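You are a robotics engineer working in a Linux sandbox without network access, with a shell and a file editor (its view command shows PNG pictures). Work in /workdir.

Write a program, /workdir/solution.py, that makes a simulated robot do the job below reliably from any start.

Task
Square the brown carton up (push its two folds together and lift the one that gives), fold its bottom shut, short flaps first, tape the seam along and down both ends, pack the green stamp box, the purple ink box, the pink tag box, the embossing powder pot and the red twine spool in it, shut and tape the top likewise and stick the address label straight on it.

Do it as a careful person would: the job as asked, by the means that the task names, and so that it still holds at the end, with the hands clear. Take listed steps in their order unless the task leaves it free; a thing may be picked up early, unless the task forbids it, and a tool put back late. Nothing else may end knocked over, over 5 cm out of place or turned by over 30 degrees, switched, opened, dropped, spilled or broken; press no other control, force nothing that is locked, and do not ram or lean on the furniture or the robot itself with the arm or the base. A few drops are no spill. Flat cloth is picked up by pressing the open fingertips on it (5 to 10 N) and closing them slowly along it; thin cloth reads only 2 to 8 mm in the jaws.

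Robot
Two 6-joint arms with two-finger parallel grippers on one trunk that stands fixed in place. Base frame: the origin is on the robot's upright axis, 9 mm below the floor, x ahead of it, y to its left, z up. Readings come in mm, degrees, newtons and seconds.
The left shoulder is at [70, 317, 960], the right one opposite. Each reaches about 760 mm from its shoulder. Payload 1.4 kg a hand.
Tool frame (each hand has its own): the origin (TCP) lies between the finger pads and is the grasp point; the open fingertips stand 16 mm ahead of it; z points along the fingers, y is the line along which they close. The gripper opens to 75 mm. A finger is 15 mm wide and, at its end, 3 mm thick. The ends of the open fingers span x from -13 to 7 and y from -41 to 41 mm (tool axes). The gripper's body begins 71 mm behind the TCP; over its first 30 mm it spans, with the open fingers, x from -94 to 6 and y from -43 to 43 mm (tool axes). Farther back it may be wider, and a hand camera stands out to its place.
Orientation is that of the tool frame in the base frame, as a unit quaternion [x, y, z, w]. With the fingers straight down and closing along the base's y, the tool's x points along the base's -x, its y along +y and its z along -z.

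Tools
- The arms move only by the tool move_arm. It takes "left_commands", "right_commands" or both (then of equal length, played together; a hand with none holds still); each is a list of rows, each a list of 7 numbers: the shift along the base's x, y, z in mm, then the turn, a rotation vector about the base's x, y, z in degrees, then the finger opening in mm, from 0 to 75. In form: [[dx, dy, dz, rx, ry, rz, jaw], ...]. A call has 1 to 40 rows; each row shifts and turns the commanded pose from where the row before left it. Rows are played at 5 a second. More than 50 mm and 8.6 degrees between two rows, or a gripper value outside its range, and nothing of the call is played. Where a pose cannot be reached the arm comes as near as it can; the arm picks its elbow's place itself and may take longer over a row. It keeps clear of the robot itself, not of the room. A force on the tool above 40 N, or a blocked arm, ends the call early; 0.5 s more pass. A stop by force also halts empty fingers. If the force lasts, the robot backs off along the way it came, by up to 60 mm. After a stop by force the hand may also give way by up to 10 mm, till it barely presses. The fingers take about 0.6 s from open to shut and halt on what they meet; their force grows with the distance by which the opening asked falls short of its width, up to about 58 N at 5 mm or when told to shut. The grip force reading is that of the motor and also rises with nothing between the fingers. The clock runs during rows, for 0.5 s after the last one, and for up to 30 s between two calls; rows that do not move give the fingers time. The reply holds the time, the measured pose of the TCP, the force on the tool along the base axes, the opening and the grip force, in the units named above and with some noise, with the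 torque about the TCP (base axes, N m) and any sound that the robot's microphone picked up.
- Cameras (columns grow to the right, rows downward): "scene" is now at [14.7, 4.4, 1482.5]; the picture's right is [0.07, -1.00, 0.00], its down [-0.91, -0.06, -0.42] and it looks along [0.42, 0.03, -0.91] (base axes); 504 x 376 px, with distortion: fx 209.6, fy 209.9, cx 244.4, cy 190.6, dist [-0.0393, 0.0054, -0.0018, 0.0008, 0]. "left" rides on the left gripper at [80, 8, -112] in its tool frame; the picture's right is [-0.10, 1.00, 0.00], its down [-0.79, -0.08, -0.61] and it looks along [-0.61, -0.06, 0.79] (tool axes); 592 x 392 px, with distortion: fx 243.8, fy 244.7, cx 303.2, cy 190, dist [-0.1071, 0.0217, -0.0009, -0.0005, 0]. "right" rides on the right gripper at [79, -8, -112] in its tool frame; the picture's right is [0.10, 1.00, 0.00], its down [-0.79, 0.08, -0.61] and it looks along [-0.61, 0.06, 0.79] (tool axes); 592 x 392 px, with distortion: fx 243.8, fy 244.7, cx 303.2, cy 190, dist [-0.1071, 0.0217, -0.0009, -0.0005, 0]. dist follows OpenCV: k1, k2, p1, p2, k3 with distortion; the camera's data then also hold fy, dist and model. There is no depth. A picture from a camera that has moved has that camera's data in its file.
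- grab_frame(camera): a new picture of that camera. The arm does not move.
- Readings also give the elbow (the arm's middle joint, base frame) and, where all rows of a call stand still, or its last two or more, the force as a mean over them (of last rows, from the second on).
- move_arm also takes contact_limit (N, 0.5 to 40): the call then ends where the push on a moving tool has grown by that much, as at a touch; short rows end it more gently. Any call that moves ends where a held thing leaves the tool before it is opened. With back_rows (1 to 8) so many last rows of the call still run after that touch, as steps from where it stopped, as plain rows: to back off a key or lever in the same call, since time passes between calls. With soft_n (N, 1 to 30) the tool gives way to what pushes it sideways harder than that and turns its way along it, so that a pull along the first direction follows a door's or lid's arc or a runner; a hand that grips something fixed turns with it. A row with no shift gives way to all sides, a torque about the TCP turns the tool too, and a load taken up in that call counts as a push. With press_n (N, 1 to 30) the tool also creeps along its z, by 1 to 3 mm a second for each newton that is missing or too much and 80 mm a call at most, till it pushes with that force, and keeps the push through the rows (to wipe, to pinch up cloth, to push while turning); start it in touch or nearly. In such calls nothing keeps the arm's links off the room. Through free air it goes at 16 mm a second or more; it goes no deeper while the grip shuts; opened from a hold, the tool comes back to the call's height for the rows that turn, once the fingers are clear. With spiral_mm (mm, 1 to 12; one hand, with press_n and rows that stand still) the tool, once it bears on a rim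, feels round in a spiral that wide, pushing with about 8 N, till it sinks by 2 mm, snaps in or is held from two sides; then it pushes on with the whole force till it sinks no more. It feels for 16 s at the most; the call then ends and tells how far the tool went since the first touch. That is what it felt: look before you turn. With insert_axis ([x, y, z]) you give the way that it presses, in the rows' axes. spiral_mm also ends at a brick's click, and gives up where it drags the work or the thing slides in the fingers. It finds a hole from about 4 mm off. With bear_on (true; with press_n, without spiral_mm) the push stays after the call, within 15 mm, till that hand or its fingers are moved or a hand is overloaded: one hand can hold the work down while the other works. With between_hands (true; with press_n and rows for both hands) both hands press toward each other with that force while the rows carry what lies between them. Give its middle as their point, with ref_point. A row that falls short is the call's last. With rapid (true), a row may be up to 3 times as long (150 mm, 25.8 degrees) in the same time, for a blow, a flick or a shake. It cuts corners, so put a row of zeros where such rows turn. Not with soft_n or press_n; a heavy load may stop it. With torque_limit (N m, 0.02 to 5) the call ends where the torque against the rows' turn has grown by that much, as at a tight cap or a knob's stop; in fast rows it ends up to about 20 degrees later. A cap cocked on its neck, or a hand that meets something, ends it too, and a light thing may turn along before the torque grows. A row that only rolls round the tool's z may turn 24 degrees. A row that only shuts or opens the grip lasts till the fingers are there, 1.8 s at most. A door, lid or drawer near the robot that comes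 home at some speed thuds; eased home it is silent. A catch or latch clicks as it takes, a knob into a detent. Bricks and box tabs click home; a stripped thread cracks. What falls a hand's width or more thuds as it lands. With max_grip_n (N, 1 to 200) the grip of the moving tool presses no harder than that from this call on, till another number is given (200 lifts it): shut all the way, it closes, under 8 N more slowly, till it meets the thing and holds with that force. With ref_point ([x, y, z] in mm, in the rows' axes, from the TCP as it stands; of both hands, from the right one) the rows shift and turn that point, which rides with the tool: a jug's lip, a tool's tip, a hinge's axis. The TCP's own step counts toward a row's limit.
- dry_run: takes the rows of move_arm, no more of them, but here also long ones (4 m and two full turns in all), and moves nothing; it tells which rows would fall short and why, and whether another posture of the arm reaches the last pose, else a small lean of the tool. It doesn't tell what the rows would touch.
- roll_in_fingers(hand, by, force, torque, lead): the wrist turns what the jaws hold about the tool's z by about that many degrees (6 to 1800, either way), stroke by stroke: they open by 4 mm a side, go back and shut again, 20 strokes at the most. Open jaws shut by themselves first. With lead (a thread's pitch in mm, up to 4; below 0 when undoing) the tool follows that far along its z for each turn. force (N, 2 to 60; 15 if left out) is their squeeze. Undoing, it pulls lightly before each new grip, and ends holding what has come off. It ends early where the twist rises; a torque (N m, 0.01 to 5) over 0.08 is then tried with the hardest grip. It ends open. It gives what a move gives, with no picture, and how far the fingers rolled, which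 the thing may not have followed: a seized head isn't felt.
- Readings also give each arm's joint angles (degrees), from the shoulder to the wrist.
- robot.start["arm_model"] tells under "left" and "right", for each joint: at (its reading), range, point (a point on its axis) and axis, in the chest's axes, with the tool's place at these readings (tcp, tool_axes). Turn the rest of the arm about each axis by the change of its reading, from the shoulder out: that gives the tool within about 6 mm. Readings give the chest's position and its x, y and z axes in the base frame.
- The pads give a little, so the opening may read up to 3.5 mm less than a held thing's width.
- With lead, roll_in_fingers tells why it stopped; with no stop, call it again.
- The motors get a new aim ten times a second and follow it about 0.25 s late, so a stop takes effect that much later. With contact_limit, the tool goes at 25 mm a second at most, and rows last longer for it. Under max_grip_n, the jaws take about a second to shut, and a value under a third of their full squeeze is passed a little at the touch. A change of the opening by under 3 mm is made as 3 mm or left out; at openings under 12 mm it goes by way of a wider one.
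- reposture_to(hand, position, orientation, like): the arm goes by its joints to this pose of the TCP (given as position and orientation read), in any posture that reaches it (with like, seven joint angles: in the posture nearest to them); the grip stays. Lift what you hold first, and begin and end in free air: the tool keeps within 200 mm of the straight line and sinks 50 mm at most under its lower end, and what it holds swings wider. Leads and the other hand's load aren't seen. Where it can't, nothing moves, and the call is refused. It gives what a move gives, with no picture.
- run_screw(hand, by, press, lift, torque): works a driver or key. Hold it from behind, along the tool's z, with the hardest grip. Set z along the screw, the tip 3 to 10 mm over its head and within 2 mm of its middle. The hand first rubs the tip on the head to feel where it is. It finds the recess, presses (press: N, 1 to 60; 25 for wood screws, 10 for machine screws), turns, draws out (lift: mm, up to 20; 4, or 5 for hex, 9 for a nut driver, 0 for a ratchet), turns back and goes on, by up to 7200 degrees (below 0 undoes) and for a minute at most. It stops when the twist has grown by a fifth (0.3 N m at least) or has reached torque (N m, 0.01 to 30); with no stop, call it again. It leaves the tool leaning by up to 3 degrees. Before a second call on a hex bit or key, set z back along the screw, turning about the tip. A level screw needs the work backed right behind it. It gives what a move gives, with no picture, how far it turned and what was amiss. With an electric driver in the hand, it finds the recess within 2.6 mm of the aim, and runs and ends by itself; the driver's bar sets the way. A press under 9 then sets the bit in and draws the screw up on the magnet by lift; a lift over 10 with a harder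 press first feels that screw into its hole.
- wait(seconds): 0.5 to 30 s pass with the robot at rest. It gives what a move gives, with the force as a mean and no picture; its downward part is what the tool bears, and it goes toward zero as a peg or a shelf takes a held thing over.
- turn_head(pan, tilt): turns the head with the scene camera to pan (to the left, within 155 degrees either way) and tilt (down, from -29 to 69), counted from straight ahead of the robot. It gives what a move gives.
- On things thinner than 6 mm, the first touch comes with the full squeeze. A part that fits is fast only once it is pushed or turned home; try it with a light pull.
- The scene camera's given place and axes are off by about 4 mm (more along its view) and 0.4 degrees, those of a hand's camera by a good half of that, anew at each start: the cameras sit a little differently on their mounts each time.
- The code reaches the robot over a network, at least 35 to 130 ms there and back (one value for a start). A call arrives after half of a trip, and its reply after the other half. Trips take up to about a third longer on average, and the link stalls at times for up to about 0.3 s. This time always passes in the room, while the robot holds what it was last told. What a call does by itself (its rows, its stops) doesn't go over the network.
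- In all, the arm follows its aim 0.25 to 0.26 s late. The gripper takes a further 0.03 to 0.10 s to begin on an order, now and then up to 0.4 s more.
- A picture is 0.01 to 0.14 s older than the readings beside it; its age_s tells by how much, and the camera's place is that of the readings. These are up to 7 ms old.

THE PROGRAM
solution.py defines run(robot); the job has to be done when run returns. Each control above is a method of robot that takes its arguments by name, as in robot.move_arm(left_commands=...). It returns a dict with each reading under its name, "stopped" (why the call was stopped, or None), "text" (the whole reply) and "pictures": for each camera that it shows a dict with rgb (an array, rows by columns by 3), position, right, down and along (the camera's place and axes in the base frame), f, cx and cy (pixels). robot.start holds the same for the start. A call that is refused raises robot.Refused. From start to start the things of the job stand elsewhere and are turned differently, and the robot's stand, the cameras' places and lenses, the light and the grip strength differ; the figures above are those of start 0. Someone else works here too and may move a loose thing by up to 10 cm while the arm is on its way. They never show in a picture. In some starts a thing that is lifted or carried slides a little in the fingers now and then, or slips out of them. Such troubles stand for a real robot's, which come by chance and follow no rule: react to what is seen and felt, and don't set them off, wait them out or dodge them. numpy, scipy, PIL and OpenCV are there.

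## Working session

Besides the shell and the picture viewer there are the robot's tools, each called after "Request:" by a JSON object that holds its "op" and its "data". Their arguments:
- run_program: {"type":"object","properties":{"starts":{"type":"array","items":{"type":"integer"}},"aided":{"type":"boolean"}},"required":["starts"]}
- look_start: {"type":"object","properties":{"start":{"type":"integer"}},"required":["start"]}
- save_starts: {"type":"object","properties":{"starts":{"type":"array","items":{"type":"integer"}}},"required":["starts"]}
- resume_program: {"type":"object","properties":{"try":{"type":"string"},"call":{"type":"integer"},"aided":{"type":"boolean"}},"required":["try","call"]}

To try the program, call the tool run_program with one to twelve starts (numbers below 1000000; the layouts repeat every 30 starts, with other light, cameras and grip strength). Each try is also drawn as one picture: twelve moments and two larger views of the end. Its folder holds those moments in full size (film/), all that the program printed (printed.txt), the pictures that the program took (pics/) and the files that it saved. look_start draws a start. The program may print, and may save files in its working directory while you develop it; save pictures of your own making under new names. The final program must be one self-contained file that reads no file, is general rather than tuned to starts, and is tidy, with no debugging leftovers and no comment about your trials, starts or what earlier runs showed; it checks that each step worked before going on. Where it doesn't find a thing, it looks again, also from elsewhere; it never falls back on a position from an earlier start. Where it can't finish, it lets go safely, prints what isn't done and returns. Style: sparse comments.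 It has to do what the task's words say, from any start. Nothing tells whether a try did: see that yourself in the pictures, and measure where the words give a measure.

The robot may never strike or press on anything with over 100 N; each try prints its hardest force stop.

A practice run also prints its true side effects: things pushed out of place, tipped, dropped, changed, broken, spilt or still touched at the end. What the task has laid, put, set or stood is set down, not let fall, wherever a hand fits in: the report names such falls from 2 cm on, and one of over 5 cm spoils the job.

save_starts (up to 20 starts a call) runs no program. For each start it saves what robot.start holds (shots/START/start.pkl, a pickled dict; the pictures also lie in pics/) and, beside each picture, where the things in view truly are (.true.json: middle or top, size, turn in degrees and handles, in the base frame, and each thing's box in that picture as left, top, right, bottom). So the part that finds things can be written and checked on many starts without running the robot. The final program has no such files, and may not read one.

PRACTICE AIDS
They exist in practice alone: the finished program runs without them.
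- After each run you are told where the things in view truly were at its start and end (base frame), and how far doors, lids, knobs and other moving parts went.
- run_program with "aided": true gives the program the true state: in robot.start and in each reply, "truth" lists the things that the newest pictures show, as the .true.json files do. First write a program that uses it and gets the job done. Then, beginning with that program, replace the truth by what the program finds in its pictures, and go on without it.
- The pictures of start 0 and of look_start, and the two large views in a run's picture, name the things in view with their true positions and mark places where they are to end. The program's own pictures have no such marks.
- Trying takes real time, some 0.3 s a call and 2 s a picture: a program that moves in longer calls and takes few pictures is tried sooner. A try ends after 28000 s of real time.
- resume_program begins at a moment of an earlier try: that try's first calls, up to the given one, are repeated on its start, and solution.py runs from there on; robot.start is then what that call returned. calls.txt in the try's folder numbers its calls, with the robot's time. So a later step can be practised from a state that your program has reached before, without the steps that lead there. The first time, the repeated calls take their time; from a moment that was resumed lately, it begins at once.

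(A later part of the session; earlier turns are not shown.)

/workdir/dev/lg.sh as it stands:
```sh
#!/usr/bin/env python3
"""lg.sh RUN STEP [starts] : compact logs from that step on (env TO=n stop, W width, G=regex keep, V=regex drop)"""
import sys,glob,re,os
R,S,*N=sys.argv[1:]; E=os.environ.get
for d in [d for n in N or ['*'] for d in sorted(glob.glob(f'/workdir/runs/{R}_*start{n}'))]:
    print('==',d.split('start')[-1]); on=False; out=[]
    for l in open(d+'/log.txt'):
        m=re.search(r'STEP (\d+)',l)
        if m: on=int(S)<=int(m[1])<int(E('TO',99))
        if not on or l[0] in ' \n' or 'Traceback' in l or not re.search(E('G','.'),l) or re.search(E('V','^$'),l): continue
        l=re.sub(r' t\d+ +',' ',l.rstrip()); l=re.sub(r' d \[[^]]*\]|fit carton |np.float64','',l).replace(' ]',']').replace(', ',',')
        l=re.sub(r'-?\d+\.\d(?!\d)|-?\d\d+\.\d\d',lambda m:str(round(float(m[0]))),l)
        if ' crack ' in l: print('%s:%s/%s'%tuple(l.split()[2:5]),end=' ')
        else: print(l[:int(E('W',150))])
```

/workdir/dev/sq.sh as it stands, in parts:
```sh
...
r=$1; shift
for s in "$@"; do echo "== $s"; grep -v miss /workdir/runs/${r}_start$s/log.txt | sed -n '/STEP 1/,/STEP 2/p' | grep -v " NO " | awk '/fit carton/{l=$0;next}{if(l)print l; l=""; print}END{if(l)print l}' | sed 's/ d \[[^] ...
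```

Request:
{"op": "run_program", "data": {"starts": [219,221,222,224,226,228,230,233,234,239,255,259], "aided": true}}

```text
start 219: the program ran to its end; ended at 1137 s after 578 calls; force stops 0; side effects: none; picture: runs/106_start219/film.png
truly, at the start (base frame, mm): brown carton middle [471.0, 29.0, 739.0], turned -91.0 degrees; green stamp box middle [448.0, 426.0, 758.0], turned -21.0 degrees; brown carton inside top [426.0, 30.0, 816.0], turned -91.0 degrees; purple ink box middle [417.0, 344.0, 756.0], turned -21.0 degrees; pink tag box middle [385.0, 259.0, 754.0], turned -21.0 degrees; embossing powder pot middle [510.0, 358.0, 762.0], turned -21.0 degrees; red twine spool middle [476.0, 269.0, 763.0], turned -21.0 degrees; address label middle [432.0, -468.0, 812.0], turned -102.0 degrees; brown carton back bottom flap middle [379.0, -119.0, 748.0], turned to 0.0 degrees (shut 90.0, open 0.0); brown carton front bottom flap middle [382.0, 30.0, 739.0], turned to 0.0 degrees (shut 90.0, open 0.0); brown carton left bottom flap middle [386.0, 60.0, 745.0], turned to 0.0 degrees (shut 90.0, open 0.0); brown carton back wall middle [468.0, -121.0, 748.0], turned to 178.0 degrees (shut 90.0, open 0.0); brown carton left wall middle [471.0, 59.0, 745.0], turned to 2.0 degrees (shut 90.0, open 0.0); red tape gun middle [393.0, -287.0, 766.0], turned -11.0 degrees; order goods board middle [449.0, 327.0, 742.0], turned -21.0 degrees; brown carton back top flap middle [556.0, -123.0, 748.0], turned to 0.0 degrees (shut 90.0, open 0.0)
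truly, at the end (base frame, mm): brown carton middle [524.0, -60.0, 790.0], turned -151.0 degrees; address label middle [498.0, -20.0, 843.0], turned -61.0 degrees
truly, parts that move: brown carton back bottom flap turns from 90 (shut) to 0 (open) degrees: 0 at the start, -1.5 to 90.6 on the way, 89.9 at the end; brown carton front bottom flap turns from 90 (shut) to 0 (open) degrees: 0 at the start, -1 to 90.3 on the way, 89.9 at the end; brown carton left bottom flap turns from 90 (shut) to 0 (open) degrees: 0 at the start, 0 to 98.4 on the way, 89.7 at the end; brown carton back wall turns from 90 (shut) to 0 (open) degrees: 178 at the start, 45 to 178 on the way, 90.2 at the end; brown carton left wall turns from 90 (shut) to 0 (open) degrees: 2 at the start, 2 to 135 on the way, 89.8 at the end; brown carton back top flap turns from 90 (shut) to 0 (open) degrees: 0 at the start, -1.2 to 90.6 on the way, 89.7 at the end; brown carton left top flap turns from 90 (shut) to 0 (open) degrees: 0 at the start, -91.3 to 94.5 on the way, 89.7 at the end; brown carton right wall turns from 90 (shut) to 0 (open) degrees: 2 at the start, 2 to 135 on the way, 89.8 at the end
reached 10 578 1136.3

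start 221: the program ran to its end; ended at 1118 s after 586 calls; force stops 0; side effects: none; picture: runs/106_start221/film.png
truly, at the start (base frame, mm): brown carton middle [447.0, 50.0, 738.0], turned -77.0 degrees; green stamp box middle [427.0, 452.0, 757.0], turned -23.0 degrees; brown carton inside top [404.0, 39.0, 814.0], turned -77.0 degrees; purple ink box middle [393.0, 371.0, 755.0], turned -23.0 degrees; pink tag box middle [358.0, 288.0, 753.0], turned -23.0 degrees; embossing powder pot middle [486.0, 382.0, 761.0], turned -23.0 degrees; red twine spool middle [449.0, 294.0, 762.0], turned -23.0 degrees; address label middle [561.0, -459.0, 811.0], turned -71.0 degrees; order goods board middle [424.0, 354.0, 741.0], turned -23.0 degrees; red tape gun middle [493.0, -261.0, 765.0], turned -8.0 degrees; brown carton left wall middle [440.0, 79.0, 744.0], turned to 2.0 degrees (shut 90.0, open 0.0); brown carton left bottom flap middle [358.0, 59.0, 744.0], turned to 0.0 degrees (shut 90.0, open 0.0); label feeder middle [586.0, -450.0, 773.0], turned -71.0 degrees; brown carton left top flap middle [523.0, 99.0, 744.0], turned to 0.0 degrees (shut 90.0, open 0.0); brown carton right bottom flap middle [407.0, -145.0, 740.0], turned to -0.0 degrees (shut 90.0, open 0.0); brown carton front bottom flap middle [361.0, 29.0, 738.0], turned to 0.0 degrees (shut 90.0, open 0.0)
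truly, at the end (base frame, mm): brown carton middle [494.0, -52.0, 789.0], turned -148.0 degrees; address label middle [466.0, -17.0, 841.0], turned -58.0 degrees
truly, parts that move: brown carton left wall turns from 90 (shut) to 0 (open) degrees: 2 at the start, 2 to 110 on the way, 89.7 at the end; brown carton left bottom flap turns from 90 (shut) to 0 (open) degrees: 0 at the start, 0 to 98.9 on the way, 89.7 at the end; brown carton left top flap turns from 90 (shut) to 0 (open) degrees: 0 at the start, -93.4 to 98.6 on the way, 89.7 at the end; brown carton right bottom flap turns from 90 (shut) to 0 (open) degrees: -0 at the start, -0 to 99 on the way, 89.7 at the end; brown carton front bottom flap turns from 90 (shut) to 0 (open) degrees: 0 at the start, -1.4 to 90.3 on the way, 90 at the end; brown carton back bottom flap turns from 90 (shut) to 0 (open) degrees: 0 at the start, -1.5 to 90.5 on the way, 89.8 at the end; brown carton back wall turns from 90 (shut) to 0 (open) degrees: 178 at the start, 45 to 178 on the way, 90.3 at the end; brown carton back top flap turns from 90 (shut) to 0 (open) degrees: 0 at the start, -1.3 to 90.8 on the way, 89.9 at the end
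reached 10 586 1117.6

start 222: the program ran to its end; ended at 1171 s after 590 calls; force stops 1, the hardest at 40 N; side effects: none; picture: runs/106_start222/film.png
truly, at the start (base frame, mm): green stamp box middle [326.0, 531.0, 771.0], turned 49.0 degrees; brown carton inside top [432.0, 201.0, 828.0], turned -80.0 degrees; purple ink box middle [393.0, 473.0, 769.0], turned 49.0 degrees; pink tag box middle [460.0, 414.0, 767.0], turned 49.0 degrees; embossing powder pot middle [412.0, 565.0, 775.0], turned 49.0 degrees; red twine spool middle [483.0, 503.0, 776.0], turned 49.0 degrees; address label middle [621.0, -284.0, 825.0], turned -74.0 degrees; brown carton back bottom flap middle [414.0, 45.0, 761.0], turned to 0.0 degrees (shut 90.0, open 0.0); brown carton front bottom flap middle [388.0, 193.0, 752.0], turned to 0.0 degrees (shut 90.0, open 0.0); brown carton left bottom flap middle [387.0, 223.0, 758.0], turned to 0.0 degrees (shut 90.0, open 0.0); brown carton back wall middle [502.0, 61.0, 761.0], turned to 178.0 degrees (shut 90.0, open 0.0); brown carton left wall middle [471.0, 238.0, 758.0], turned to 2.0 degrees (shut 90.0, open 0.0); brown carton back top flap middle [589.0, 76.0, 761.0], turned to 0.0 degrees (shut 90.0, open 0.0); order goods board middle [419.0, 498.0, 755.0], turned 49.0 degrees; red tape gun middle [561.0, -108.0, 779.0], turned 16.0 degrees; brown carton front top flap middle [563.0, 224.0, 752.0], turned to 0.0 degrees (shut 90.0, open 0.0)
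truly, at the end (base frame, mm): brown carton middle [493.0, 4.0, 803.0], turned -146.0 degrees; address label middle [469.0, 44.0, 855.0], turned -56.0 degrees; brown carton back top flap middle [428.0, 100.0, 853.0], turned to 90.0 degrees (shut 90.0, open 0.0)
truly, parts that move: brown carton back bottom flap turns from 90 (shut) to 0 (open) degrees: 0 at the start, -1.5 to 90.5 on the way, 89.7 at the end; brown carton front bottom flap turns from 90 (shut) to 0 (open) degrees: 0 at the start, -1.2 to 90.3 on the way, 89.7 at the end; brown carton left bottom flap turns from 90 (shut) to 0 (open) degrees: 0 at the start, 0 to 97.1 on the way, 89.7 at the end; brown carton back wall turns from 90 (shut) to 0 (open) degrees: 178 at the start, 45 to 178 on the way, 90.2 at the end; brown carton left wall turns from 90 (shut) to 0 (open) degrees: 2 at the start, 2 to 112.4 on the way, 89.8 at the end; brown carton back top flap turns from 90 (shut) to 0 (open) degrees: 0 at the start, -1.5 to 90.9 on the way, 90 at the end; brown carton front top flap turns from 90 (shut) to 0 (open) degrees: 0 at the start, -1.1 to 90.3 on the way, 90.1 at the end; brown carton left top flap turns from 90 (shut) to 0 (open) degrees: 0 at the start, -95.3 to 99.2 on the way, 89.8 at the end
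reached 10 590 1169.8

start 224: the program ran to its end; ended at 1176 s after 625 calls; force stops 0; side effects: none; picture: runs/106_start224/film.png
truly, at the start (base frame, mm): brown carton middle [430.0, 125.0, 742.0], turned -66.0 degrees; green stamp box middle [523.0, 412.0, 762.0], turned -81.0 degrees; brown carton inside top [389.0, 107.0, 819.0], turned -66.0 degrees; purple ink box middle [436.0, 398.0, 760.0], turned -81.0 degrees; pink tag box middle [347.0, 384.0, 758.0], turned -81.0 degrees; embossing powder pot middle [494.0, 324.0, 766.0], turned -81.0 degrees; red twine spool middle [400.0, 309.0, 767.0], turned -81.0 degrees; address label middle [448.0, -401.0, 816.0], turned -80.0 degrees; brown carton front bottom flap middle [349.0, 90.0, 742.0], turned to 0.0 degrees (shut 90.0, open 0.0); brown carton back bottom flap middle [409.0, -48.0, 752.0], turned to 0.0 degrees (shut 90.0, open 0.0); brown carton left bottom flap middle [340.0, 119.0, 749.0], turned to 0.0 degrees (shut 90.0, open 0.0); brown carton back wall middle [490.0, -12.0, 752.0], turned to 178.0 degrees (shut 90.0, open 0.0); brown carton left wall middle [418.0, 153.0, 749.0], turned to 2.0 degrees (shut 90.0, open 0.0); red tape gun middle [446.0, -212.0, 770.0], turned 9.0 degrees; brown carton left top flap middle [496.0, 187.0, 749.0], turned to 0.0 degrees (shut 90.0, open 0.0); brown carton front top flap middle [511.0, 161.0, 742.0], turned to 0.0 degrees (shut 90.0, open 0.0)
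truly, at the end (base frame, mm): brown carton middle [502.0, -44.0, 794.0], turned -147.0 degrees; address label middle [477.0, -8.0, 846.0], turned -57.0 degrees; brown carton back top flap middle [438.0, 52.0, 844.0], turned to 89.6 degrees (shut 90.0, open 0.0)
truly, parts that move: brown carton front bottom flap turns from 90 (shut) to 0 (open) degrees: 0 at the start, -1.2 to 90.3 on the way, 89.7 at the end; brown carton back bottom flap turns from 90 (shut) to 0 (open) degrees: 0 at the start, -1.5 to 90.3 on the way, 89.7 at the end; brown carton left bottom flap turns from 90 (shut) to 0 (open) degrees: 0 at the start, 0 to 97 on the way, 89.7 at the end; brown carton back wall turns from 90 (shut) to 0 (open) degrees: 178 at the start, 45 to 178 on the way, 90.3 at the end; brown carton left wall turns from 90 (shut) to 0 (open) degrees: 2 at the start, 2 to 110.3 on the way, 89.7 at the end; brown carton left top flap turns from 90 (shut) to 0 (open) degrees: 0 at the start, -95.9 to 96 on the way, 89.8 at the end; brown carton front top flap turns from 90 (shut) to 0 (open) degrees: 0 at the start, -0.9 to 90.3 on the way, 90.1 at the end; brown carton right bottom flap turns from 90 (shut) to 0 (open) degrees: -0 at the start, -0 to 97.2 on the way, 89.7 at the end
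reached 10 625 1175.1

start 226: the program ran to its end; ended at 1177 s after 602 calls; force stops 0; side effects: none; picture: runs/106_start226/film.png
truly, at the start (base frame, mm): brown carton middle [480.0, -71.0, 738.0], turned -105.0 degrees; green stamp box middle [617.0, 190.0, 758.0], turned -114.0 degrees; brown carton inside top [437.0, -59.0, 815.0], turned -105.0 degrees; purple ink box middle [536.0, 226.0, 756.0], turned -114.0 degrees; pink tag box middle [454.0, 262.0, 754.0], turned -114.0 degrees; embossing powder pot middle [545.0, 132.0, 762.0], turned -114.0 degrees; red twine spool middle [458.0, 170.0, 763.0], turned -114.0 degrees; address label middle [364.0, -576.0, 812.0], turned -117.0 degrees; red tape gun middle [388.0, -388.0, 766.0], turned -3.0 degrees; label feeder middle [387.0, -587.0, 774.0], turned -117.0 degrees; brown carton right bottom flap middle [353.0, -223.0, 741.0], turned to -0.0 degrees (shut 90.0, open 0.0); brown carton back bottom flap middle [357.0, -193.0, 748.0], turned to 0.0 degrees (shut 90.0, open 0.0); brown carton back wall middle [442.0, -216.0, 748.0], turned to 178.0 degrees (shut 90.0, open 0.0); brown carton back top flap middle [528.0, -238.0, 748.0], turned to 0.0 degrees (shut 90.0, open 0.0)
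truly, at the end (base frame, mm): brown carton middle [540.0, -124.0, 790.0], turned -152.0 degrees; address label middle [516.0, -85.0, 842.0], turned -62.0 degrees; brown carton right top flap middle [443.0, -88.0, 836.0], turned to 89.7 degrees (shut 90.0, open 0.0)
truly, parts that move: brown carton right bottom flap turns from 90 (shut) to 0 (open) degrees: -0 at the start, -0 to 103.6 on the way, 89.7 at the end; brown carton back bottom flap turns from 90 (shut) to 0 (open) degrees: 0 at the start, -2 to 90.7 on the way, 89.8 at the end; brown carton back wall turns from 90 (shut) to 0 (open) degrees: 178 at the start, 45 to 178 on the way, 90.2 at the end; brown carton back top flap turns from 90 (shut) to 0 (open) degrees: 0 at the start, -1.2 to 90.7 on the way, 89.9 at the end; brown carton front bottom flap turns from 90 (shut) to 0 (open) degrees: 0 at the start, -1.9 to 90.3 on the way, 89.8 at the end; brown carton left bottom flap turns from 90 (shut) to 0 (open) degrees: 0 at the start, 0 to 102.8 on the way, 89.7 at the end; brown carton left wall turns from 90 (shut) to 0 (open) degrees: 2 at the start, 2 to 135 on the way, 89.8 at the end; brown carton front top flap turns from 90 (shut) to 0 (open) degrees: 0 at the start, -0.6 to 90.3 on the way, 89.9 at the end
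reached 10 602 1176.4

start 228: the program ran to its end; ended at 1168 s after 619 calls; force stops 0; side effects: none; picture: runs/106_start228/film.png
truly, at the start (base frame, mm): brown carton middle [370.0, -49.0, 738.0], turned -95.0 degrees; green stamp box middle [428.0, 138.0, 757.0], turned 142.0 degrees; brown carton inside top [326.0, -45.0, 815.0], turned -95.0 degrees; purple ink box middle [482.0, 207.0, 755.0], turned 142.0 degrees; pink tag box middle [537.0, 279.0, 753.0], turned 142.0 degrees; embossing powder pot middle [389.0, 221.0, 761.0], turned 142.0 degrees; red twine spool middle [447.0, 296.0, 762.0], turned 142.0 degrees; address label middle [315.0, -568.0, 811.0], turned -100.0 degrees; brown carton back bottom flap middle [270.0, -191.0, 747.0], turned to 0.0 degrees (shut 90.0, open 0.0); brown carton back wall middle [358.0, -198.0, 747.0], turned to 178.0 degrees (shut 90.0, open 0.0); brown carton front bottom flap middle [282.0, -42.0, 738.0], turned to 0.0 degrees (shut 90.0, open 0.0); brown carton left bottom flap middle [288.0, -12.0, 744.0], turned to 0.0 degrees (shut 90.0, open 0.0); brown carton left wall middle [372.0, -19.0, 744.0], turned to 2.0 degrees (shut 90.0, open 0.0); brown carton back top flap middle [447.0, -205.0, 747.0], turned to 0.0 degrees (shut 90.0, open 0.0); brown carton front top flap middle [459.0, -56.0, 738.0], turned to 0.0 degrees (shut 90.0, open 0.0); brown carton left top flap middle [457.0, -25.0, 744.0], turned to 0.0 degrees (shut 90.0, open 0.0)
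truly, at the end (base frame, mm): brown carton middle [536.0, -117.0, 789.0], turned -149.0 degrees; address label middle [507.0, -79.0, 842.0], turned -59.0 degrees
truly, parts that move: brown carton back bottom flap turns from 90 (shut) to 0 (open) degrees: 0 at the start, -1.5 to 90.6 on the way, 89.8 at the end; brown carton back wall turns from 90 (shut) to 0 (open) degrees: 178 at the start, 45 to 178 on the way, 90.3 at the end; brown carton front bottom flap turns from 90 (shut) to 0 (open) degrees: 0 at the start, -2.8 to 90.3 on the way, 89.8 at the end; brown carton left bottom flap turns from 90 (shut) to 0 (open) degrees: 0 at the start, 0 to 102.8 on the way, 89.7 at the end; brown carton left wall turns from 90 (shut) to 0 (open) degrees: 2 at the start, 2 to 135 on the way, 89.7 at the end; brown carton back top flap turns from 90 (shut) to 0 (open) degrees: 0 at the start, -0.6 to 90.9 on the way, 89.8 at the end; brown carton front top flap turns from 90 (shut) to 0 (open) degrees: 0 at the start, -1.3 to 90.3 on the way, 90.1 at the end; brown carton left top flap turns from 90 (shut) to 0 (open) degrees: 0 at the start, -94.1 to 99.1 on the way, 89.8 at the end
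reached 10 619 1167.6

start 230: the program ran to its end; ended at 1117 s after 578 calls; force stops 0; side effects: none; picture: runs/106_start230/film.png
truly, at the start (base frame, mm): brown carton middle [415.0, 203.0, 739.0], turned -60.0 degrees; green stamp box middle [517.0, 477.0, 759.0], turned -91.0 degrees; brown carton inside top [376.0, 180.0, 816.0], turned -60.0 degrees; purple ink box middle [429.0, 478.0, 757.0], turned -91.0 degrees; pink tag box middle [339.0, 479.0, 755.0], turned -91.0 degrees; embossing powder pot middle [475.0, 396.0, 763.0], turned -91.0 degrees; red twine spool middle [380.0, 397.0, 764.0], turned -91.0 degrees; address label middle [474.0, -327.0, 813.0], turned -70.0 degrees; order goods board middle [425.0, 442.0, 743.0], turned -91.0 degrees; brown carton back bottom flap middle [414.0, 28.0, 748.0], turned to 0.0 degrees (shut 90.0, open 0.0); brown carton front bottom flap middle [338.0, 158.0, 739.0], turned to 0.0 degrees (shut 90.0, open 0.0); brown carton left bottom flap middle [326.0, 186.0, 746.0], turned to 0.0 degrees (shut 90.0, open 0.0); brown carton left wall middle [399.0, 229.0, 746.0], turned to 2.0 degrees (shut 90.0, open 0.0); brown carton left top flap middle [473.0, 272.0, 746.0], turned to 0.0 degrees (shut 90.0, open 0.0); brown carton back wall middle [491.0, 73.0, 748.0], turned to 178.0 degrees (shut 90.0, open 0.0); brown carton front top flap middle [491.0, 248.0, 739.0], turned to 0.0 degrees (shut 90.0, open 0.0)
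truly, at the end (base frame, mm): brown carton middle [504.0, -1.0, 790.0], turned -148.0 degrees; address label middle [477.0, 34.0, 843.0], turned -57.0 degrees
truly, parts that move: brown carton back bottom flap turns from 90 (shut) to 0 (open) degrees: 0 at the start, -1.5 to 90.5 on the way, 89.9 at the end; brown carton front bottom flap turns from 90 (shut) to 0 (open) degrees: 0 at the start, -1.5 to 90.3 on the way, 89.9 at the end; brown carton left bottom flap turns from 90 (shut) to 0 (open) degrees: 0 at the start, 0 to 99.6 on the way, 89.7 at the end; brown carton left wall turns from 90 (shut) to 0 (open) degrees: 2 at the start, 2 to 105.6 on the way, 89.7 at the end; brown carton left top flap turns from 90 (shut) to 0 (open) degrees: 0 at the start, -94.6 to 94.9 on the way, 89.7 at the end; brown carton back wall turns from 90 (shut) to 0 (open) degrees: 178 at the start, 45 to 178 on the way, 90.3 at the end; brown carton front top flap turns from 90 (shut) to 0 (open) degrees: 0 at the start, 0 to 90.3 on the way, 89.9 at the end; brown carton back top flap turns from 90 (shut) to 0 (open) degrees: 0 at the start, -1.3 to 90.6 on the way, 89.6 at the end
reached 10 578 1116.5

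start 233: the program ran to its end; ended at 1240 s after 622 calls; force stops 0; side effects: none; picture: runs/106_start233/film.png
truly, at the start (base frame, mm): brown carton middle [413.0, 216.0, 747.0], turned -67.0 degrees; green stamp box middle [441.0, 412.0, 766.0], turned -172.0 degrees; brown carton inside top [373.0, 198.0, 823.0], turned -67.0 degrees; purple ink box middle [429.0, 499.0, 764.0], turned -172.0 degrees; pink tag box middle [417.0, 589.0, 762.0], turned -172.0 degrees; embossing powder pot middle [354.0, 443.0, 770.0], turned -172.0 degrees; red twine spool middle [341.0, 537.0, 771.0], turned -172.0 degrees; address label middle [570.0, -276.0, 820.0], turned -61.0 degrees; brown carton back bottom flap middle [391.0, 43.0, 756.0], turned to 0.0 degrees (shut 90.0, open 0.0); brown carton front bottom flap middle [332.0, 181.0, 747.0], turned to 0.0 degrees (shut 90.0, open 0.0); brown carton left bottom flap middle [324.0, 210.0, 753.0], turned to 0.0 degrees (shut 90.0, open 0.0); brown carton back wall middle [473.0, 78.0, 756.0], turned to 178.0 degrees (shut 90.0, open 0.0); order goods board middle [393.0, 499.0, 750.0], turned -172.0 degrees; brown carton left wall middle [402.0, 243.0, 753.0], turned to 2.0 degrees (shut 90.0, open 0.0); red tape gun middle [481.0, -89.0, 774.0], turned 5.0 degrees; brown carton back top flap middle [554.0, 113.0, 756.0], turned to 0.0 degrees (shut 90.0, open 0.0)
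truly, at the end (base frame, mm): brown carton middle [485.0, 58.0, 798.0], turned -141.0 degrees; address label middle [459.0, 90.0, 850.0], turned -51.0 degrees; brown carton right top flap middle [383.0, 75.0, 844.0], turned to 89.7 degrees (shut 90.0, open 0.0); brown carton back top flap middle [413.0, 148.0, 848.0], turned to 89.9 degrees (shut 90.0, open 0.0)
truly, parts that move: brown carton back bottom flap turns from 90 (shut) to 0 (open) degrees: 0 at the start, -1.5 to 90.8 on the way, 89.9 at the end; brown carton front bottom flap turns from 90 (shut) to 0 (open) degrees: 0 at the start, -1.2 to 90.3 on the way, 90 at the end; brown carton left bottom flap turns from 90 (shut) to 0 (open) degrees: 0 at the start, 0 to 97.9 on the way, 89.7 at the end; brown carton back wall turns from 90 (shut) to 0 (open) degrees: 178 at the start, 45 to 178 on the way, 90.2 at the end; brown carton left wall turns from 90 (shut) to 0 (open) degrees: 2 at the start, 2 to 135 on the way, 89.8 at the end; brown carton back top flap turns from 90 (shut) to 0 (open) degrees: 0 at the start, -1.6 to 90.7 on the way, 89.9 at the end; brown carton left top flap turns from 90 (shut) to 0 (open) degrees: 0 at the start, -97.4 to 96.4 on the way, 89.7 at the end; brown carton front top flap turns from 90 (shut) to 0 (open) degrees: 0 at the start, 0 to 90.3 on the way, 90 at the end
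reached 10 622 1239.4

start 234: the program ran to its end; ended at 1108 s after 589 calls; force stops 0; side effects: none; picture: runs/106_start234/film.png
truly, at the start (base frame, mm): green stamp box middle [395.0, 324.0, 754.0], turned 125.0 degrees; brown carton inside top [488.0, 153.0, 812.0], turned -82.0 degrees; purple ink box middle [467.0, 375.0, 752.0], turned 125.0 degrees; pink tag box middle [540.0, 428.0, 750.0], turned 125.0 degrees; embossing powder pot middle [382.0, 415.0, 758.0], turned 125.0 degrees; red twine spool middle [459.0, 471.0, 759.0], turned 125.0 degrees; address label middle [668.0, -333.0, 809.0], turned -83.0 degrees; brown carton back bottom flap middle [464.0, -2.0, 744.0], turned to 0.0 degrees (shut 90.0, open 0.0); brown carton right bottom flap middle [472.0, -31.0, 738.0], turned to -0.0 degrees (shut 90.0, open 0.0); brown carton front bottom flap middle [444.0, 147.0, 735.0], turned to 0.0 degrees (shut 90.0, open 0.0); brown carton left bottom flap middle [443.0, 177.0, 742.0], turned to 0.0 degrees (shut 90.0, open 0.0); brown carton back wall middle [552.0, 10.0, 744.0], turned to 178.0 degrees (shut 90.0, open 0.0); order goods board middle [449.0, 407.0, 738.0], turned 125.0 degrees; brown carton left wall middle [528.0, 189.0, 742.0], turned to 2.0 degrees (shut 90.0, open 0.0); brown carton back top flap middle [640.0, 23.0, 744.0], turned to 0.0 degrees (shut 90.0, open 0.0); red tape gun middle [606.0, -149.0, 762.0], turned 4.0 degrees
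truly, at the end (base frame, mm): brown carton middle [526.0, -41.0, 786.0], turned -147.0 degrees; address label middle [501.0, -4.0, 839.0], turned -56.0 degrees
truly, parts that move: brown carton back bottom flap turns from 90 (shut) to 0 (open) degrees: 0 at the start, -1.1 to 90.6 on the way, 89.9 at the end; brown carton right bottom flap turns from 90 (shut) to 0 (open) degrees: -0 at the start, -0 to 100.6 on the way, 89.7 at the end; brown carton front bottom flap turns from 90 (shut) to 0 (open) degrees: 0 at the start, -0.6 to 90.3 on the way, 90 at the end; brown carton left bottom flap turns from 90 (shut) to 0 (open) degrees: 0 at the start, 0 to 100 on the way, 89.7 at the end; brown carton back wall turns from 90 (shut) to 0 (open) degrees: 178 at the start, 45 to 178 on the way, 90.2 at the end; brown carton left wall turns from 90 (shut) to 0 (open) degrees: 2 at the start, 2 to 108.7 on the way, 89.8 at the end; brown carton back top flap turns from 90 (shut) to 0 (open) degrees: 0 at the start, -0.9 to 90.7 on the way, 89.7 at the end; brown carton left top flap turns from 90 (shut) to 0 (open) degrees: 0 at the start, -94.8 to 96.6 on the way, 89.7 at the end
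reached 10 589 1107.3

start 239: the program ran to its end; ended at 1124 s after 591 calls; force stops 0; side effects: none; picture: runs/106_start239/film.png
truly, at the start (base frame, mm): brown carton middle [390.0, 239.0, 747.0], turned -60.0 degrees; green stamp box middle [318.0, 425.0, 766.0], turned -174.0 degrees; brown carton inside top [351.0, 216.0, 824.0], turned -60.0 degrees; purple ink box middle [309.0, 513.0, 764.0], turned -174.0 degrees; pink tag box middle [300.0, 602.0, 762.0], turned -174.0 degrees; embossing powder pot middle [232.0, 459.0, 770.0], turned -174.0 degrees; red twine spool middle [223.0, 553.0, 771.0], turned -174.0 degrees; address label middle [513.0, -282.0, 820.0], turned -62.0 degrees; brown carton back bottom flap middle [389.0, 65.0, 756.0], turned to 0.0 degrees (shut 90.0, open 0.0); order goods board middle [273.0, 513.0, 750.0], turned -174.0 degrees; brown carton front bottom flap middle [313.0, 194.0, 747.0], turned to 0.0 degrees (shut 90.0, open 0.0); brown carton back wall middle [465.0, 110.0, 756.0], turned to 178.0 degrees (shut 90.0, open 0.0); brown carton left bottom flap middle [301.0, 222.0, 753.0], turned to 0.0 degrees (shut 90.0, open 0.0); red tape gun middle [476.0, -116.0, 774.0], turned 16.0 degrees; brown carton left wall middle [374.0, 265.0, 753.0], turned to 2.0 degrees (shut 90.0, open 0.0); brown carton back top flap middle [542.0, 155.0, 756.0], turned to 0.0 degrees (shut 90.0, open 0.0)
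truly, at the end (base frame, mm): brown carton middle [488.0, 52.0, 798.0], turned -141.0 degrees; address label middle [455.0, 85.0, 851.0], turned -51.0 degrees; brown carton back top flap middle [415.0, 142.0, 849.0], turned to 89.7 degrees (shut 90.0, open 0.0); brown carton right top flap middle [386.0, 68.0, 845.0], turned to 89.8 degrees (shut 90.0, open 0.0)
truly, parts that move: brown carton back bottom flap turns from 90 (shut) to 0 (open) degrees: 0 at the start, -0.6 to 90.5 on the way, 89.9 at the end; brown carton front bottom flap turns from 90 (shut) to 0 (open) degrees: 0 at the start, -0.3 to 90.3 on the way, 90 at the end; brown carton back wall turns from 90 (shut) to 0 (open) degrees: 178 at the start, 45 to 178 on the way, 90.1 at the end; brown carton left bottom flap turns from 90 (shut) to 0 (open) degrees: 0 at the start, 0 to 98.8 on the way, 89.7 at the end; brown carton left wall turns from 90 (shut) to 0 (open) degrees: 2 at the start, 2 to 135 on the way, 89.9 at the end; brown carton back top flap turns from 90 (shut) to 0 (open) degrees: 0 at the start, -1 to 90.7 on the way, 89.7 at the end; brown carton left top flap turns from 90 (shut) to 0 (open) degrees: 0 at the start, -94.2 to 95.6 on the way, 89.8 at the end; brown carton front top flap turns from 90 (shut) to 0 (open) degrees: 0 at the start, -0.9 to 90.3 on the way, 90.1 at the end
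reached 10 591 1123.6

start 255: the program ran to its end; ended at 1344 s after 713 calls; force stops 0; side effects: order board was pushed out of place; tape gun is still touched; picture: runs/106_start255/film.png
truly, at the start (base frame, mm): green stamp box middle [514.0, 416.0, 753.0], turned -1.0 degrees; brown carton inside top [444.0, 62.0, 811.0], turned -95.0 degrees; purple ink box middle [512.0, 328.0, 751.0], turned -1.0 degrees; pink tag box middle [511.0, 238.0, 749.0], turned -1.0 degrees; embossing powder pot middle [595.0, 373.0, 757.0], turned -1.0 degrees; red twine spool middle [594.0, 278.0, 758.0], turned -1.0 degrees; address label middle [493.0, -458.0, 807.0], turned -85.0 degrees; brown carton back bottom flap middle [386.0, -83.0, 743.0], turned to 0.0 degrees (shut 90.0, open 0.0); brown carton front bottom flap middle [400.0, 66.0, 734.0], turned to 0.0 degrees (shut 90.0, open 0.0); brown carton left bottom flap middle [407.0, 96.0, 740.0], turned to 0.0 degrees (shut 90.0, open 0.0); brown carton back wall middle [474.0, -92.0, 743.0], turned to 178.0 degrees (shut 90.0, open 0.0); order goods board middle [548.0, 323.0, 737.0], turned -1.0 degrees; brown carton left wall middle [492.0, 88.0, 740.0], turned to 2.0 degrees (shut 90.0, open 0.0); brown carton back top flap middle [563.0, -100.0, 743.0], turned to 0.0 degrees (shut 90.0, open 0.0); red tape gun middle [500.0, -259.0, 761.0], turned -10.0 degrees; brown carton left top flap middle [576.0, 79.0, 740.0], turned to 0.0 degrees (shut 90.0, open 0.0)
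truly, at the end (base frame, mm): brown carton middle [512.0, -68.0, 785.0], turned -150.0 degrees; green stamp box middle [476.0, -11.0, 753.0], turned -151.0 degrees; purple ink box middle [408.0, 13.0, 752.0], turned 30.0 degrees; address label middle [493.0, -458.0, 807.0], turned -85.0 degrees; red tape gun middle [308.0, -95.0, 1069.0], turned 31.0 degrees; brown carton left top flap middle [534.0, 33.0, 832.0], turned to 89.7 degrees (shut 90.0, open 0.0); brown carton left wall middle [567.0, 52.0, 785.0], turned to 89.8 degrees (shut 90.0, open 0.0); brown carton back top flap middle [455.0, 32.0, 836.0], turned to 89.6 degrees (shut 90.0, open 0.0); brown carton back wall middle [436.0, 65.0, 785.0], turned to 90.2 degrees (shut 90.0, open 0.0); brown carton front top flap middle [493.0, -34.0, 836.0], turned to 89.9 degrees (shut 90.0, open 0.0); brown carton back bottom flap middle [455.0, 32.0, 734.0], turned to 89.9 degrees (shut 90.0, open 0.0); brown carton front bottom flap middle [494.0, -35.0, 734.0], turned to 89.9 degrees (shut 90.0, open 0.0); brown carton right top flap middle [349.0, -73.0, 822.0], turned to -103.9 degrees (shut 90.0, open 0.0); brown carton right wall middle [381.0, -54.0, 785.0], turned to 89.8 degrees (shut 90.0, open 0.0); order goods board middle [584.0, 435.0, 737.0], turned -7.0 degrees; carton leaflet middle [856.0, 16.0, 865.0], turned -106.0 degrees
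truly, parts that move: brown carton back bottom flap turns from 90 (shut) to 0 (open) degrees: 0 at the start, -1.5 to 90.5 on the way, 89.9 at the end; brown carton front bottom flap turns from 90 (shut) to 0 (open) degrees: 0 at the start, -1.4 to 90.3 on the way, 89.9 at the end; brown carton left bottom flap turns from 90 (shut) to 0 (open) degrees: 0 at the start, 0 to 98.2 on the way, 89.7 at the end; brown carton back wall turns from 90 (shut) to 0 (open) degrees: 178 at the start, 45 to 178 on the way, 90.2 at the end; brown carton left wall turns from 90 (shut) to 0 (open) degrees: 2 at the start, 2 to 110.9 on the way, 89.8 at the end; brown carton back top flap turns from 90 (shut) to 0 (open) degrees: 0 at the start, -12.3 to 91 on the way, 89.6 at the end; brown carton left top flap turns from 90 (shut) to 0 (open) degrees: 0 at the start, -93.6 to 100.9 on the way, 89.7 at the end; brown carton front top flap turns from 90 (shut) to 0 (open) degrees: 0 at the start, -21.5 to 90.3 on the way, 89.9 at the end
FAILED 8 713 Failed('the tape does not stick')

start 259: the program ran to its end; ended at 1326 s after 690 calls; force stops 1, the hardest at 53 N; side effects: none; picture: runs/106_start259/film.png
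truly, at the start (base frame, mm): brown carton middle [368.0, 172.0, 748.0], turned -106.0 degrees; green stamp box middle [423.0, 560.0, 768.0], turned -3.0 degrees; brown carton inside top [325.0, 184.0, 825.0], turned -106.0 degrees; purple ink box middle [418.0, 472.0, 766.0], turned -3.0 degrees; pink tag box middle [414.0, 382.0, 764.0], turned -3.0 degrees; embossing powder pot middle [502.0, 514.0, 772.0], turned -3.0 degrees; red twine spool middle [498.0, 419.0, 773.0], turned -3.0 degrees; address label middle [396.0, -319.0, 822.0], turned -107.0 degrees; label feeder middle [421.0, -327.0, 784.0], turned -107.0 degrees; red tape gun middle [431.0, -143.0, 776.0], turned 2.0 degrees; order goods board middle [454.0, 466.0, 752.0], turned -3.0 degrees; brown carton left bottom flap middle [295.0, 224.0, 755.0], turned to 0.0 degrees (shut 90.0, open 0.0); brown carton front bottom flap middle [283.0, 196.0, 748.0], turned to 0.0 degrees (shut 90.0, open 0.0); brown carton left wall middle [376.0, 201.0, 755.0], turned to 2.0 degrees (shut 90.0, open 0.0); brown carton left top flap middle [458.0, 178.0, 755.0], turned to 0.0 degrees (shut 90.0, open 0.0); brown carton right top flap middle [401.0, -24.0, 751.0], turned to -0.0 degrees (shut 90.0, open 0.0)
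truly, at the end (base frame, mm): brown carton middle [490.0, 13.0, 799.0], turned -145.0 degrees; address label middle [466.0, 47.0, 852.0], turned -55.0 degrees; brown carton back top flap middle [424.0, 108.0, 850.0], turned to 89.8 degrees (shut 90.0, open 0.0); brown carton right top flap middle [390.0, 37.0, 846.0], turned to 89.8 degrees (shut 90.0, open 0.0)
truly, parts that move: brown carton left bottom flap turns from 90 (shut) to 0 (open) degrees: 0 at the start, 0 to 98.9 on the way, 89.7 at the end; brown carton front bottom flap turns from 90 (shut) to 0 (open) degrees: 0 at the start, -1.3 to 90.3 on the way, 89.9 at the end; brown carton left wall turns from 90 (shut) to 0 (open) degrees: 2 at the start, 2 to 101.1 on the way, 89.8 at the end; brown carton left top flap turns from 90 (shut) to 0 (open) degrees: 0 at the start, -95.8 to 96.3 on the way, 89.8 at the end; brown carton right top flap turns from 90 (shut) to 0 (open) degrees: -0 at the start, -96.8 to 96.4 on the way, 89.8 at the end; brown carton back bottom flap turns from 90 (shut) to 0 (open) degrees: 0 at the start, -1.5 to 90.3 on the way, 89.9 at the end; brown carton front top flap turns from 90 (shut) to 0 (open) degrees: 0 at the start, -0.8 to 90.3 on the way, 90.1 at the end; brown carton back wall turns from 90 (shut) to 0 (open) degrees: 178 at the start, 45 to 178 on the way, 90.2 at the end
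reached 10 690 1325.7
```

```bash
cd /workdir; V='miss' W=170 TO=8 dev/lg.sh 106 6 255
```

```text
== 255
281 STEP 6 pack the goods
281 place 61 [-24 -48 0 0]
283 ok 0.71 [462 17 730 91 0 1 -1 -0 1]
286 clamp [-1 112 2] [4 -107 1]
288 ok 0.74 [433 -35 730 57 1 0 -1 0 4] BB=89
290 ok 0.73 [432 -34 731 57 0 0 -1 0 4] BB=89
296 ok 0.73 [422 -40 729 60 0 -53 -2 -2 3] [427,-45,740] 59 BB=89 FB=90 LT=-2 RT=-49
298 ok 0.74 [422 -39 729 59 0 -53 -1 -3 4] [427,-45,740] 59 FB=90 LT=-2 RT=-49
304 ok 0.69 [422 -40 728 59 0 -55 -2 -46 3] [427,-44,740] 59 FB=90 LT=-46 RT=-49
306 fit purple ink box ok 0.75 [505 333 734 -1] [([512,328,751],-1)]
306 plan purple ink box 0.14 [0 5 0] [49 40 15]
311 gripped 38 [2 -2 4]
315 ok 0.65 [422 -40 728 59 0 -54 -2 -46 3] [427,-44,740] 59 LT=-46 RT=-49
318 set [-2 0 0] 38
321 fit purple ink box ok 0.63 [483 -30 734 -120] [([488,-34,752],-121)]
323 fit pink tag box ok 0.78 [504 244 734 0] [([511,238,749],-1)]
323 plan pink tag box 0.22 [0 5 0] [49 -40 16]
328 gripped 41 [4 2 4]
332 ok 0.61 [422 -40 729 59 0 -54 -1 -46 3] [427,-45,740] 59 LT=-46 RT=-49
335 set [-2 2 1] 41
338 fit pink tag box ok 0.57 [447 -100 735 60] [([451,-105,750],60)]
340 fit embossing powder pot ok 0.71 [587 380 732 0] [([595,373,757],-1)]
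340 plan embossing powder pot 0.06 [0 10 0] [-3 64 10]
345 gripped 40 [-2 1 0]
349 ok 0.61 [424 -42 729 60 -1 -53 -1 -46 3] [429,-46,740] 59 FB=90 LT=-46 RT=-49
352 set [-3 0 -2] 40
355 fit embossing powder pot ok 0.78 [449 18 736 -120] [([454,13,759],119)]
357 fit red twine spool ok 0.35 [587 284 734 0] [([594,278,758],-1)]
357 plan red twine spool 0.06 [0 10 0] [-3 -64 7]
362 gripped 37 [-2 1 8]
366 ok 0.63 [423 -42 728 60 0 -52 -1 -46 3] [428,-46,740] 59 BB=89 FB=90 LT=-46 RT=-49
369 set [1 1 4] 37
372 fit red twine spool NO 0.23 [388 -95 737 60] [([389,-98,760],-45)]
374 fit green stamp box ok 0.80 [506 421 734 -1] [([514,416,753],-1)]
374 plan green stamp box 1.72 [0 0 0] [-3 0 10]
379 gripped 46 [1 -1 2]
383 ok 0.65 [423 -41 728 60 0 -52 -2 -46 3] [428,-46,740] 59 FB=90 LT=-46 RT=-49
386 set [-4 2 -1] 46
389 fit green stamp box ok 0.73 [415 -38 736 59] [([420,-42,754],59)]
393 ok 0.70 [424 -41 728 60 0 -52 -1 -45 3] [428,-46,740] 59 LT=-46
393 STEP 7 fold its top shut
395 ok 0.65 [423 -40 730 59 0 -51 -1 -44 3] [428,-46,740] 59 FB=90 LT=-46 RT=-49
396 spread [-90 0 52] [86 2 53]
401 ok 0.70 [423 -39 728 62 0 -51 -8 -45 -1] [428,-44,740] 61 FT=-7 LT=-46
403 ok 0.63 [408 -60 729 63 0 -51 -9 -43 1] [414,-65,740] 62 FT=-7 LT=-46 RT=-81
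405 ok 0.62 [398 -77 729 66 0 -50 -8 -42 1] [404,-82,740] 65 FT=-7 LT=-45 RT=-88
407 ok 0.65 [393 -86 730 68 0 -49 -9 -42 1] [399,-91,740] 67 FT=-7 LT=-45 RT=-90
410 clamp [-6 106 -2] [8 -114 4]
412 ok 0.60 [456 11 730 96 0 -49 -9 -42 -1] [462,5,740] 96 FT=-7 LT=-45 RT=-100
414 ok 0.59 [457 11 730 96 1 -49 -9 -42 0] [462,5,740] 96 FT=-7 LT=-45 RT=-99
415 short [-11 51 40] [-10 -57 37] 108
420 ok 0.63 [455 114 728 90 0 23 -6 -36 -2] [461,109,740] 90 FB=89 FT=-6 LT=-35 RT=-98
424 ok 0.67 [456 115 728 90 0 7 -7 -33 -3] [461,109,740] 90 FT=-6
426 ok 0.68 [455 115 730 90 0 8 -9 -33 -2] [461,109,740] 90 FT=-6 LT=-35 RT=-98
427 short [-10 59 40] [-10 -58 38] 117
432 ok 0.59 [456 170 729 86 0 10 -7 -16 -2] [461,165,740] 85 FT=-6 LT=-14 RT=-98
436 ok 0.68 [454 170 729 85 -0 11 -6 -16 -2] [461,165,740] 85 FT=-6 LT=-14
438 ok 0.60 [454 170 730 85 0 12 -8 -16 -2] [461,165,740] 85 FT=-6 LT=-14 RT=-98
439 short [-9 59 42] [-8 -60 41] 119
444 ok 0.58 [458 203 727 84 0 86 -5 68 -4] [465,198,740] 83 FT=-6 LT=68 RT=-98
446 ok 0.64 [457 203 729 84 0 86 -5 69 -3] [465,198,740] 83 FT=-6 LT=68 RT=-98
449 clamp [1 105 21] [-7 -102 2]
451 ok 0.59 [452 48 730 88 1 85 -7 68 -2] [460,42,740] 89 FT=-6 LT=68 RT=-99
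453 ok 0.61 [452 48 730 88 1 84 -7 67 -2] [460,42,740] 89 FT=-6 LT=68 RT=-99
456 clamp [3 112 2] [1 -111 1]
458 ok 0.58 [458 12 730 92 1 84 -7 67 -1] [466,6,740] 93 FT=-6 LT=68 RT=-99
462 ok 0.61 [462 11 727 93 0 84 -7 68 -2] [466,6,740] 93 FT=-6 LT=68 RT=-99
466 holder [-32 1 -12]
468 long [-3 -108 1]
473 ok 0.63 [463 12 728 94 -0 75 -7 83 30] [468,7,740] 94 BT=30 FT=-6 LT=84 RT=-99
477 ok 0.63 [464 12 728 95 -0 75 -7 83 30] [468,7,740] 94 BT=30 FT=-6 LT=84 RT=-99
481 holder [-32 4 -13]
483 long [-5 -106 4]
488 ok 0.61 [466 12 727 96 0 78 -7 84 45] [470,6,740] 95 BT=45 FT=-6 LT=86 RT=-99
490 long [-15 -107 7]
494 ok 0.63 [459 9 728 92 0 82 45 89 45] [464,3,740] 92 BT=45 FT=44 LT=86 RT=-98
```

View /workdir/runs/106_start255/film.png

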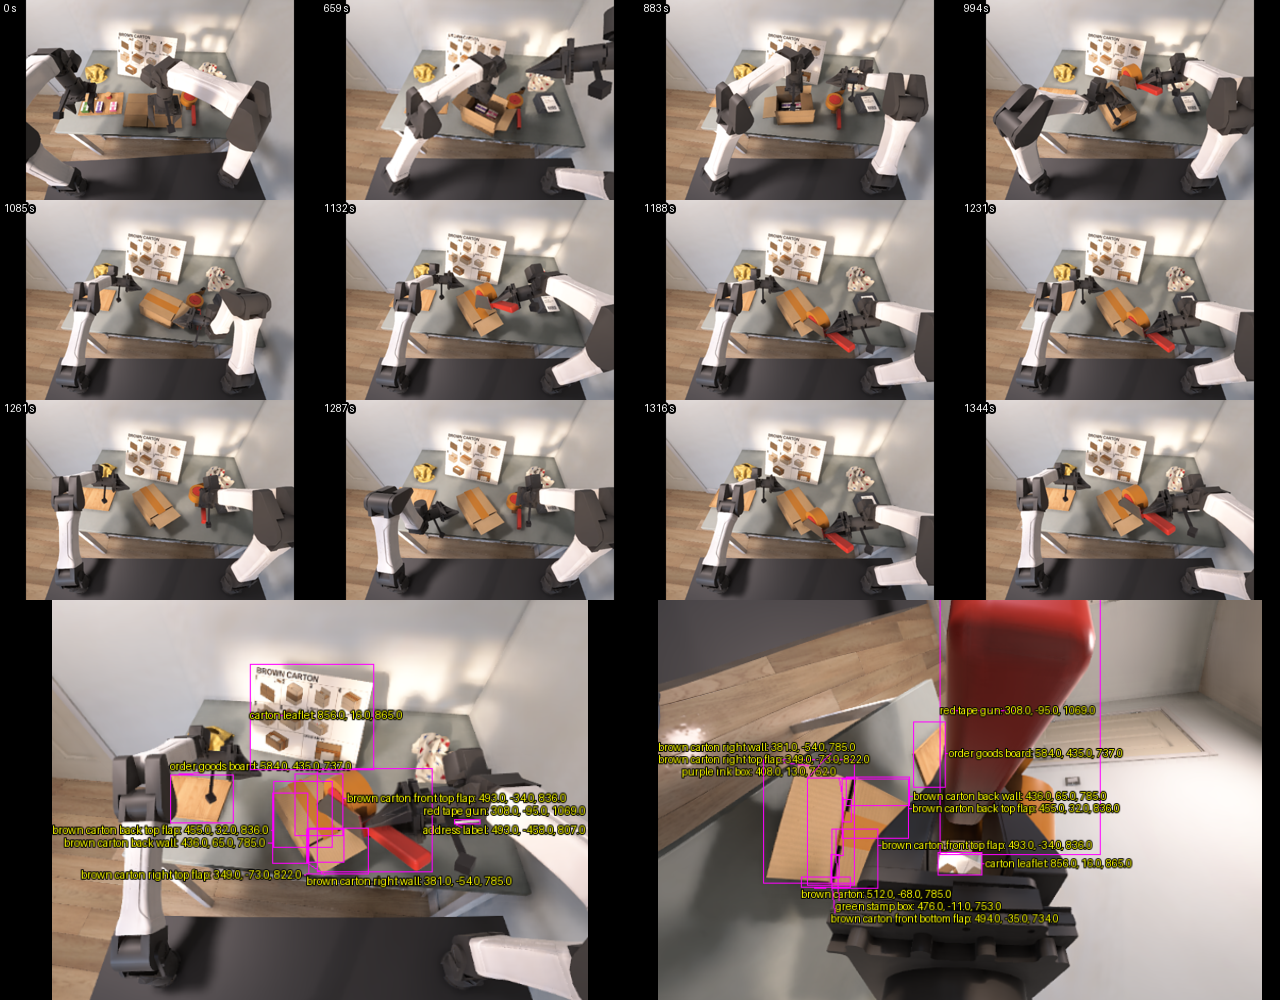

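```bash
cd /workdir && for f in $(grep -l " spread " runs/*/log.txt); do echo "$f: $(grep -v miss $f | grep -B4 ' spread ' | grep -E 'STEP|short|fit carton' | tail -2 | sed 's/ d \[[^]]*\]//; s/^[0-9]* t[0-9]* *//; s/fit carton//' | tr '\n' '|' | cut -c1-230)"; done; echo; grep -h "  short " runs/0[6-9]*/log.txt runs/10*/log.txt | awk '{print int($NF/10)*10}' | sort -n | uniq -c | tr '\n' ';'
```

```text
runs/064_start29/log.txt:  ok 0.65 [415.4 92.8 735.5 63.2 -0.2 -15.2 -0.4 -15 3 ] [425.0, 90.0, 747.0] 63 BT=3 LT=-14 RT=-14| ok 0.62 [414.5 93.6 735.9 62.5 -0 -14.9 -0.6 -13.6 2.6] [425.0, 90.0, 747.0] 63 BT=3 FB=90 LT=-14 RT=-14|
runs/065_start29/log.txt:  ok 0.66 [416 92.6 735.2 62.9 -0.2 -15.2 -0.5 -15 3 ] [425.0, 89.0, 747.0] 62 BT=3 LT=-14 RT=-14| ok 0.62 [414.7 93.3 736 62.3 0.1 -14.9 -0.8 -12.2 2.5] [425.0, 89.0, 747.0] 62 BT=3 FB=90 LT=-14 RT=-14|
runs/066_start40/log.txt: STEP 3 fold its bottom shut| ok 0.81 [444.5 57.4 744 96.8 -8.3 2.4 -3 -1.2 2.6] [439.0, 73.0, 921.0] -83 LW=81|
runs/066_start41/log.txt: STEP 7 fold its top shut| ok 0.47 [435.1 -18.8 743.8 58.8 0.9 -56.3 -3.2 -45.1 4.5] [438.0, -21.0, 755.0] 59 BB=90 FB=90 LT=-48 RT=-48|
runs/088_start157/log.txt: STEP 7 fold its top shut| ok 0.70 [425.2 123.4 745.5 61.2 0.3 -49.8 1.6 -45.3 -2.5] [433.0, 122.0, 755.0] 62 FB=89 LT=-48 RT=-47|
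runs/106_start255/log.txt: STEP 7 fold its top shut| ok 0.65 [422.6 -40.5 729.7 59.4 0.4 -50.9 -1.3 -43.8 3.1] [428.0, -46.0, 740.0] 59 FB=90 LT=-46 RT=-49|

      6 100;     65 110;      7 120;      1 130;     47 140;     27 150;      4 160;      1 180;      1 190;      2 210;
```

```bash
cd /workdir && grep -h -E "TROUBLE|!!.*stopped" runs/106_start*/log.txt | cut -c1-220; for s in 222 259 233; do echo == $s; grep -v miss runs/106_start$s/log.txt | grep -B3 -A2 -E "FORCE" | cut -c1-160 | head -20; done
```

```text
80 t125   !! {'stopped': 'stopped in row 20 (left hand): the force on the tool passed its limit at 40 N (the readings are from after the stop); the commanded pose is now the measured one', 'stopped in row 20 (left hand)'
348 t691   TROUBLE the embossing powder pot cannot be gripped
380 t708   !! {'stopped': 'stopped in row 6 (left hand): the held thing left the tool; the commanded pose is now the measured one', 'stopped in row 6 (left hand)': 'the held thing left the tool; the commanded pose is now
380 t708   TROUBLE the embossing powder pot slipped out of the fingers
413 t769   TROUBLE the green stamp box cannot be gripped
364 t684   TROUBLE the red twine spool cannot be gripped
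346 t659   !! {'stopped': 'stopped in row 6 (left hand): the held thing left the tool; the commanded pose is now the measured one', 'stopped in row 6 (left hand)': 'the held thing left the tool; the commanded pose is now
346 t659   TROUBLE the embossing powder pot slipped out of the fingers
615 t1172   TROUBLE the tape does not stick
639 t1215   TROUBLE the tape does not stick
663 t1258   TROUBLE the tape does not stick
713 t1344   TROUBLE the tape does not stick
388 t746   TROUBLE the pink tag box cannot be gripped
407 t775   TROUBLE the pink tag box cannot be set down
668 t1279   !! {'stopped': 'stopped in row 2 (right hand): the force on the tool passed its limit at 53 N (the readings are from after the stop); the commanded pose is now the measured one', 'stopped in row 2 (right hand
== 222
== 259
== 233
```

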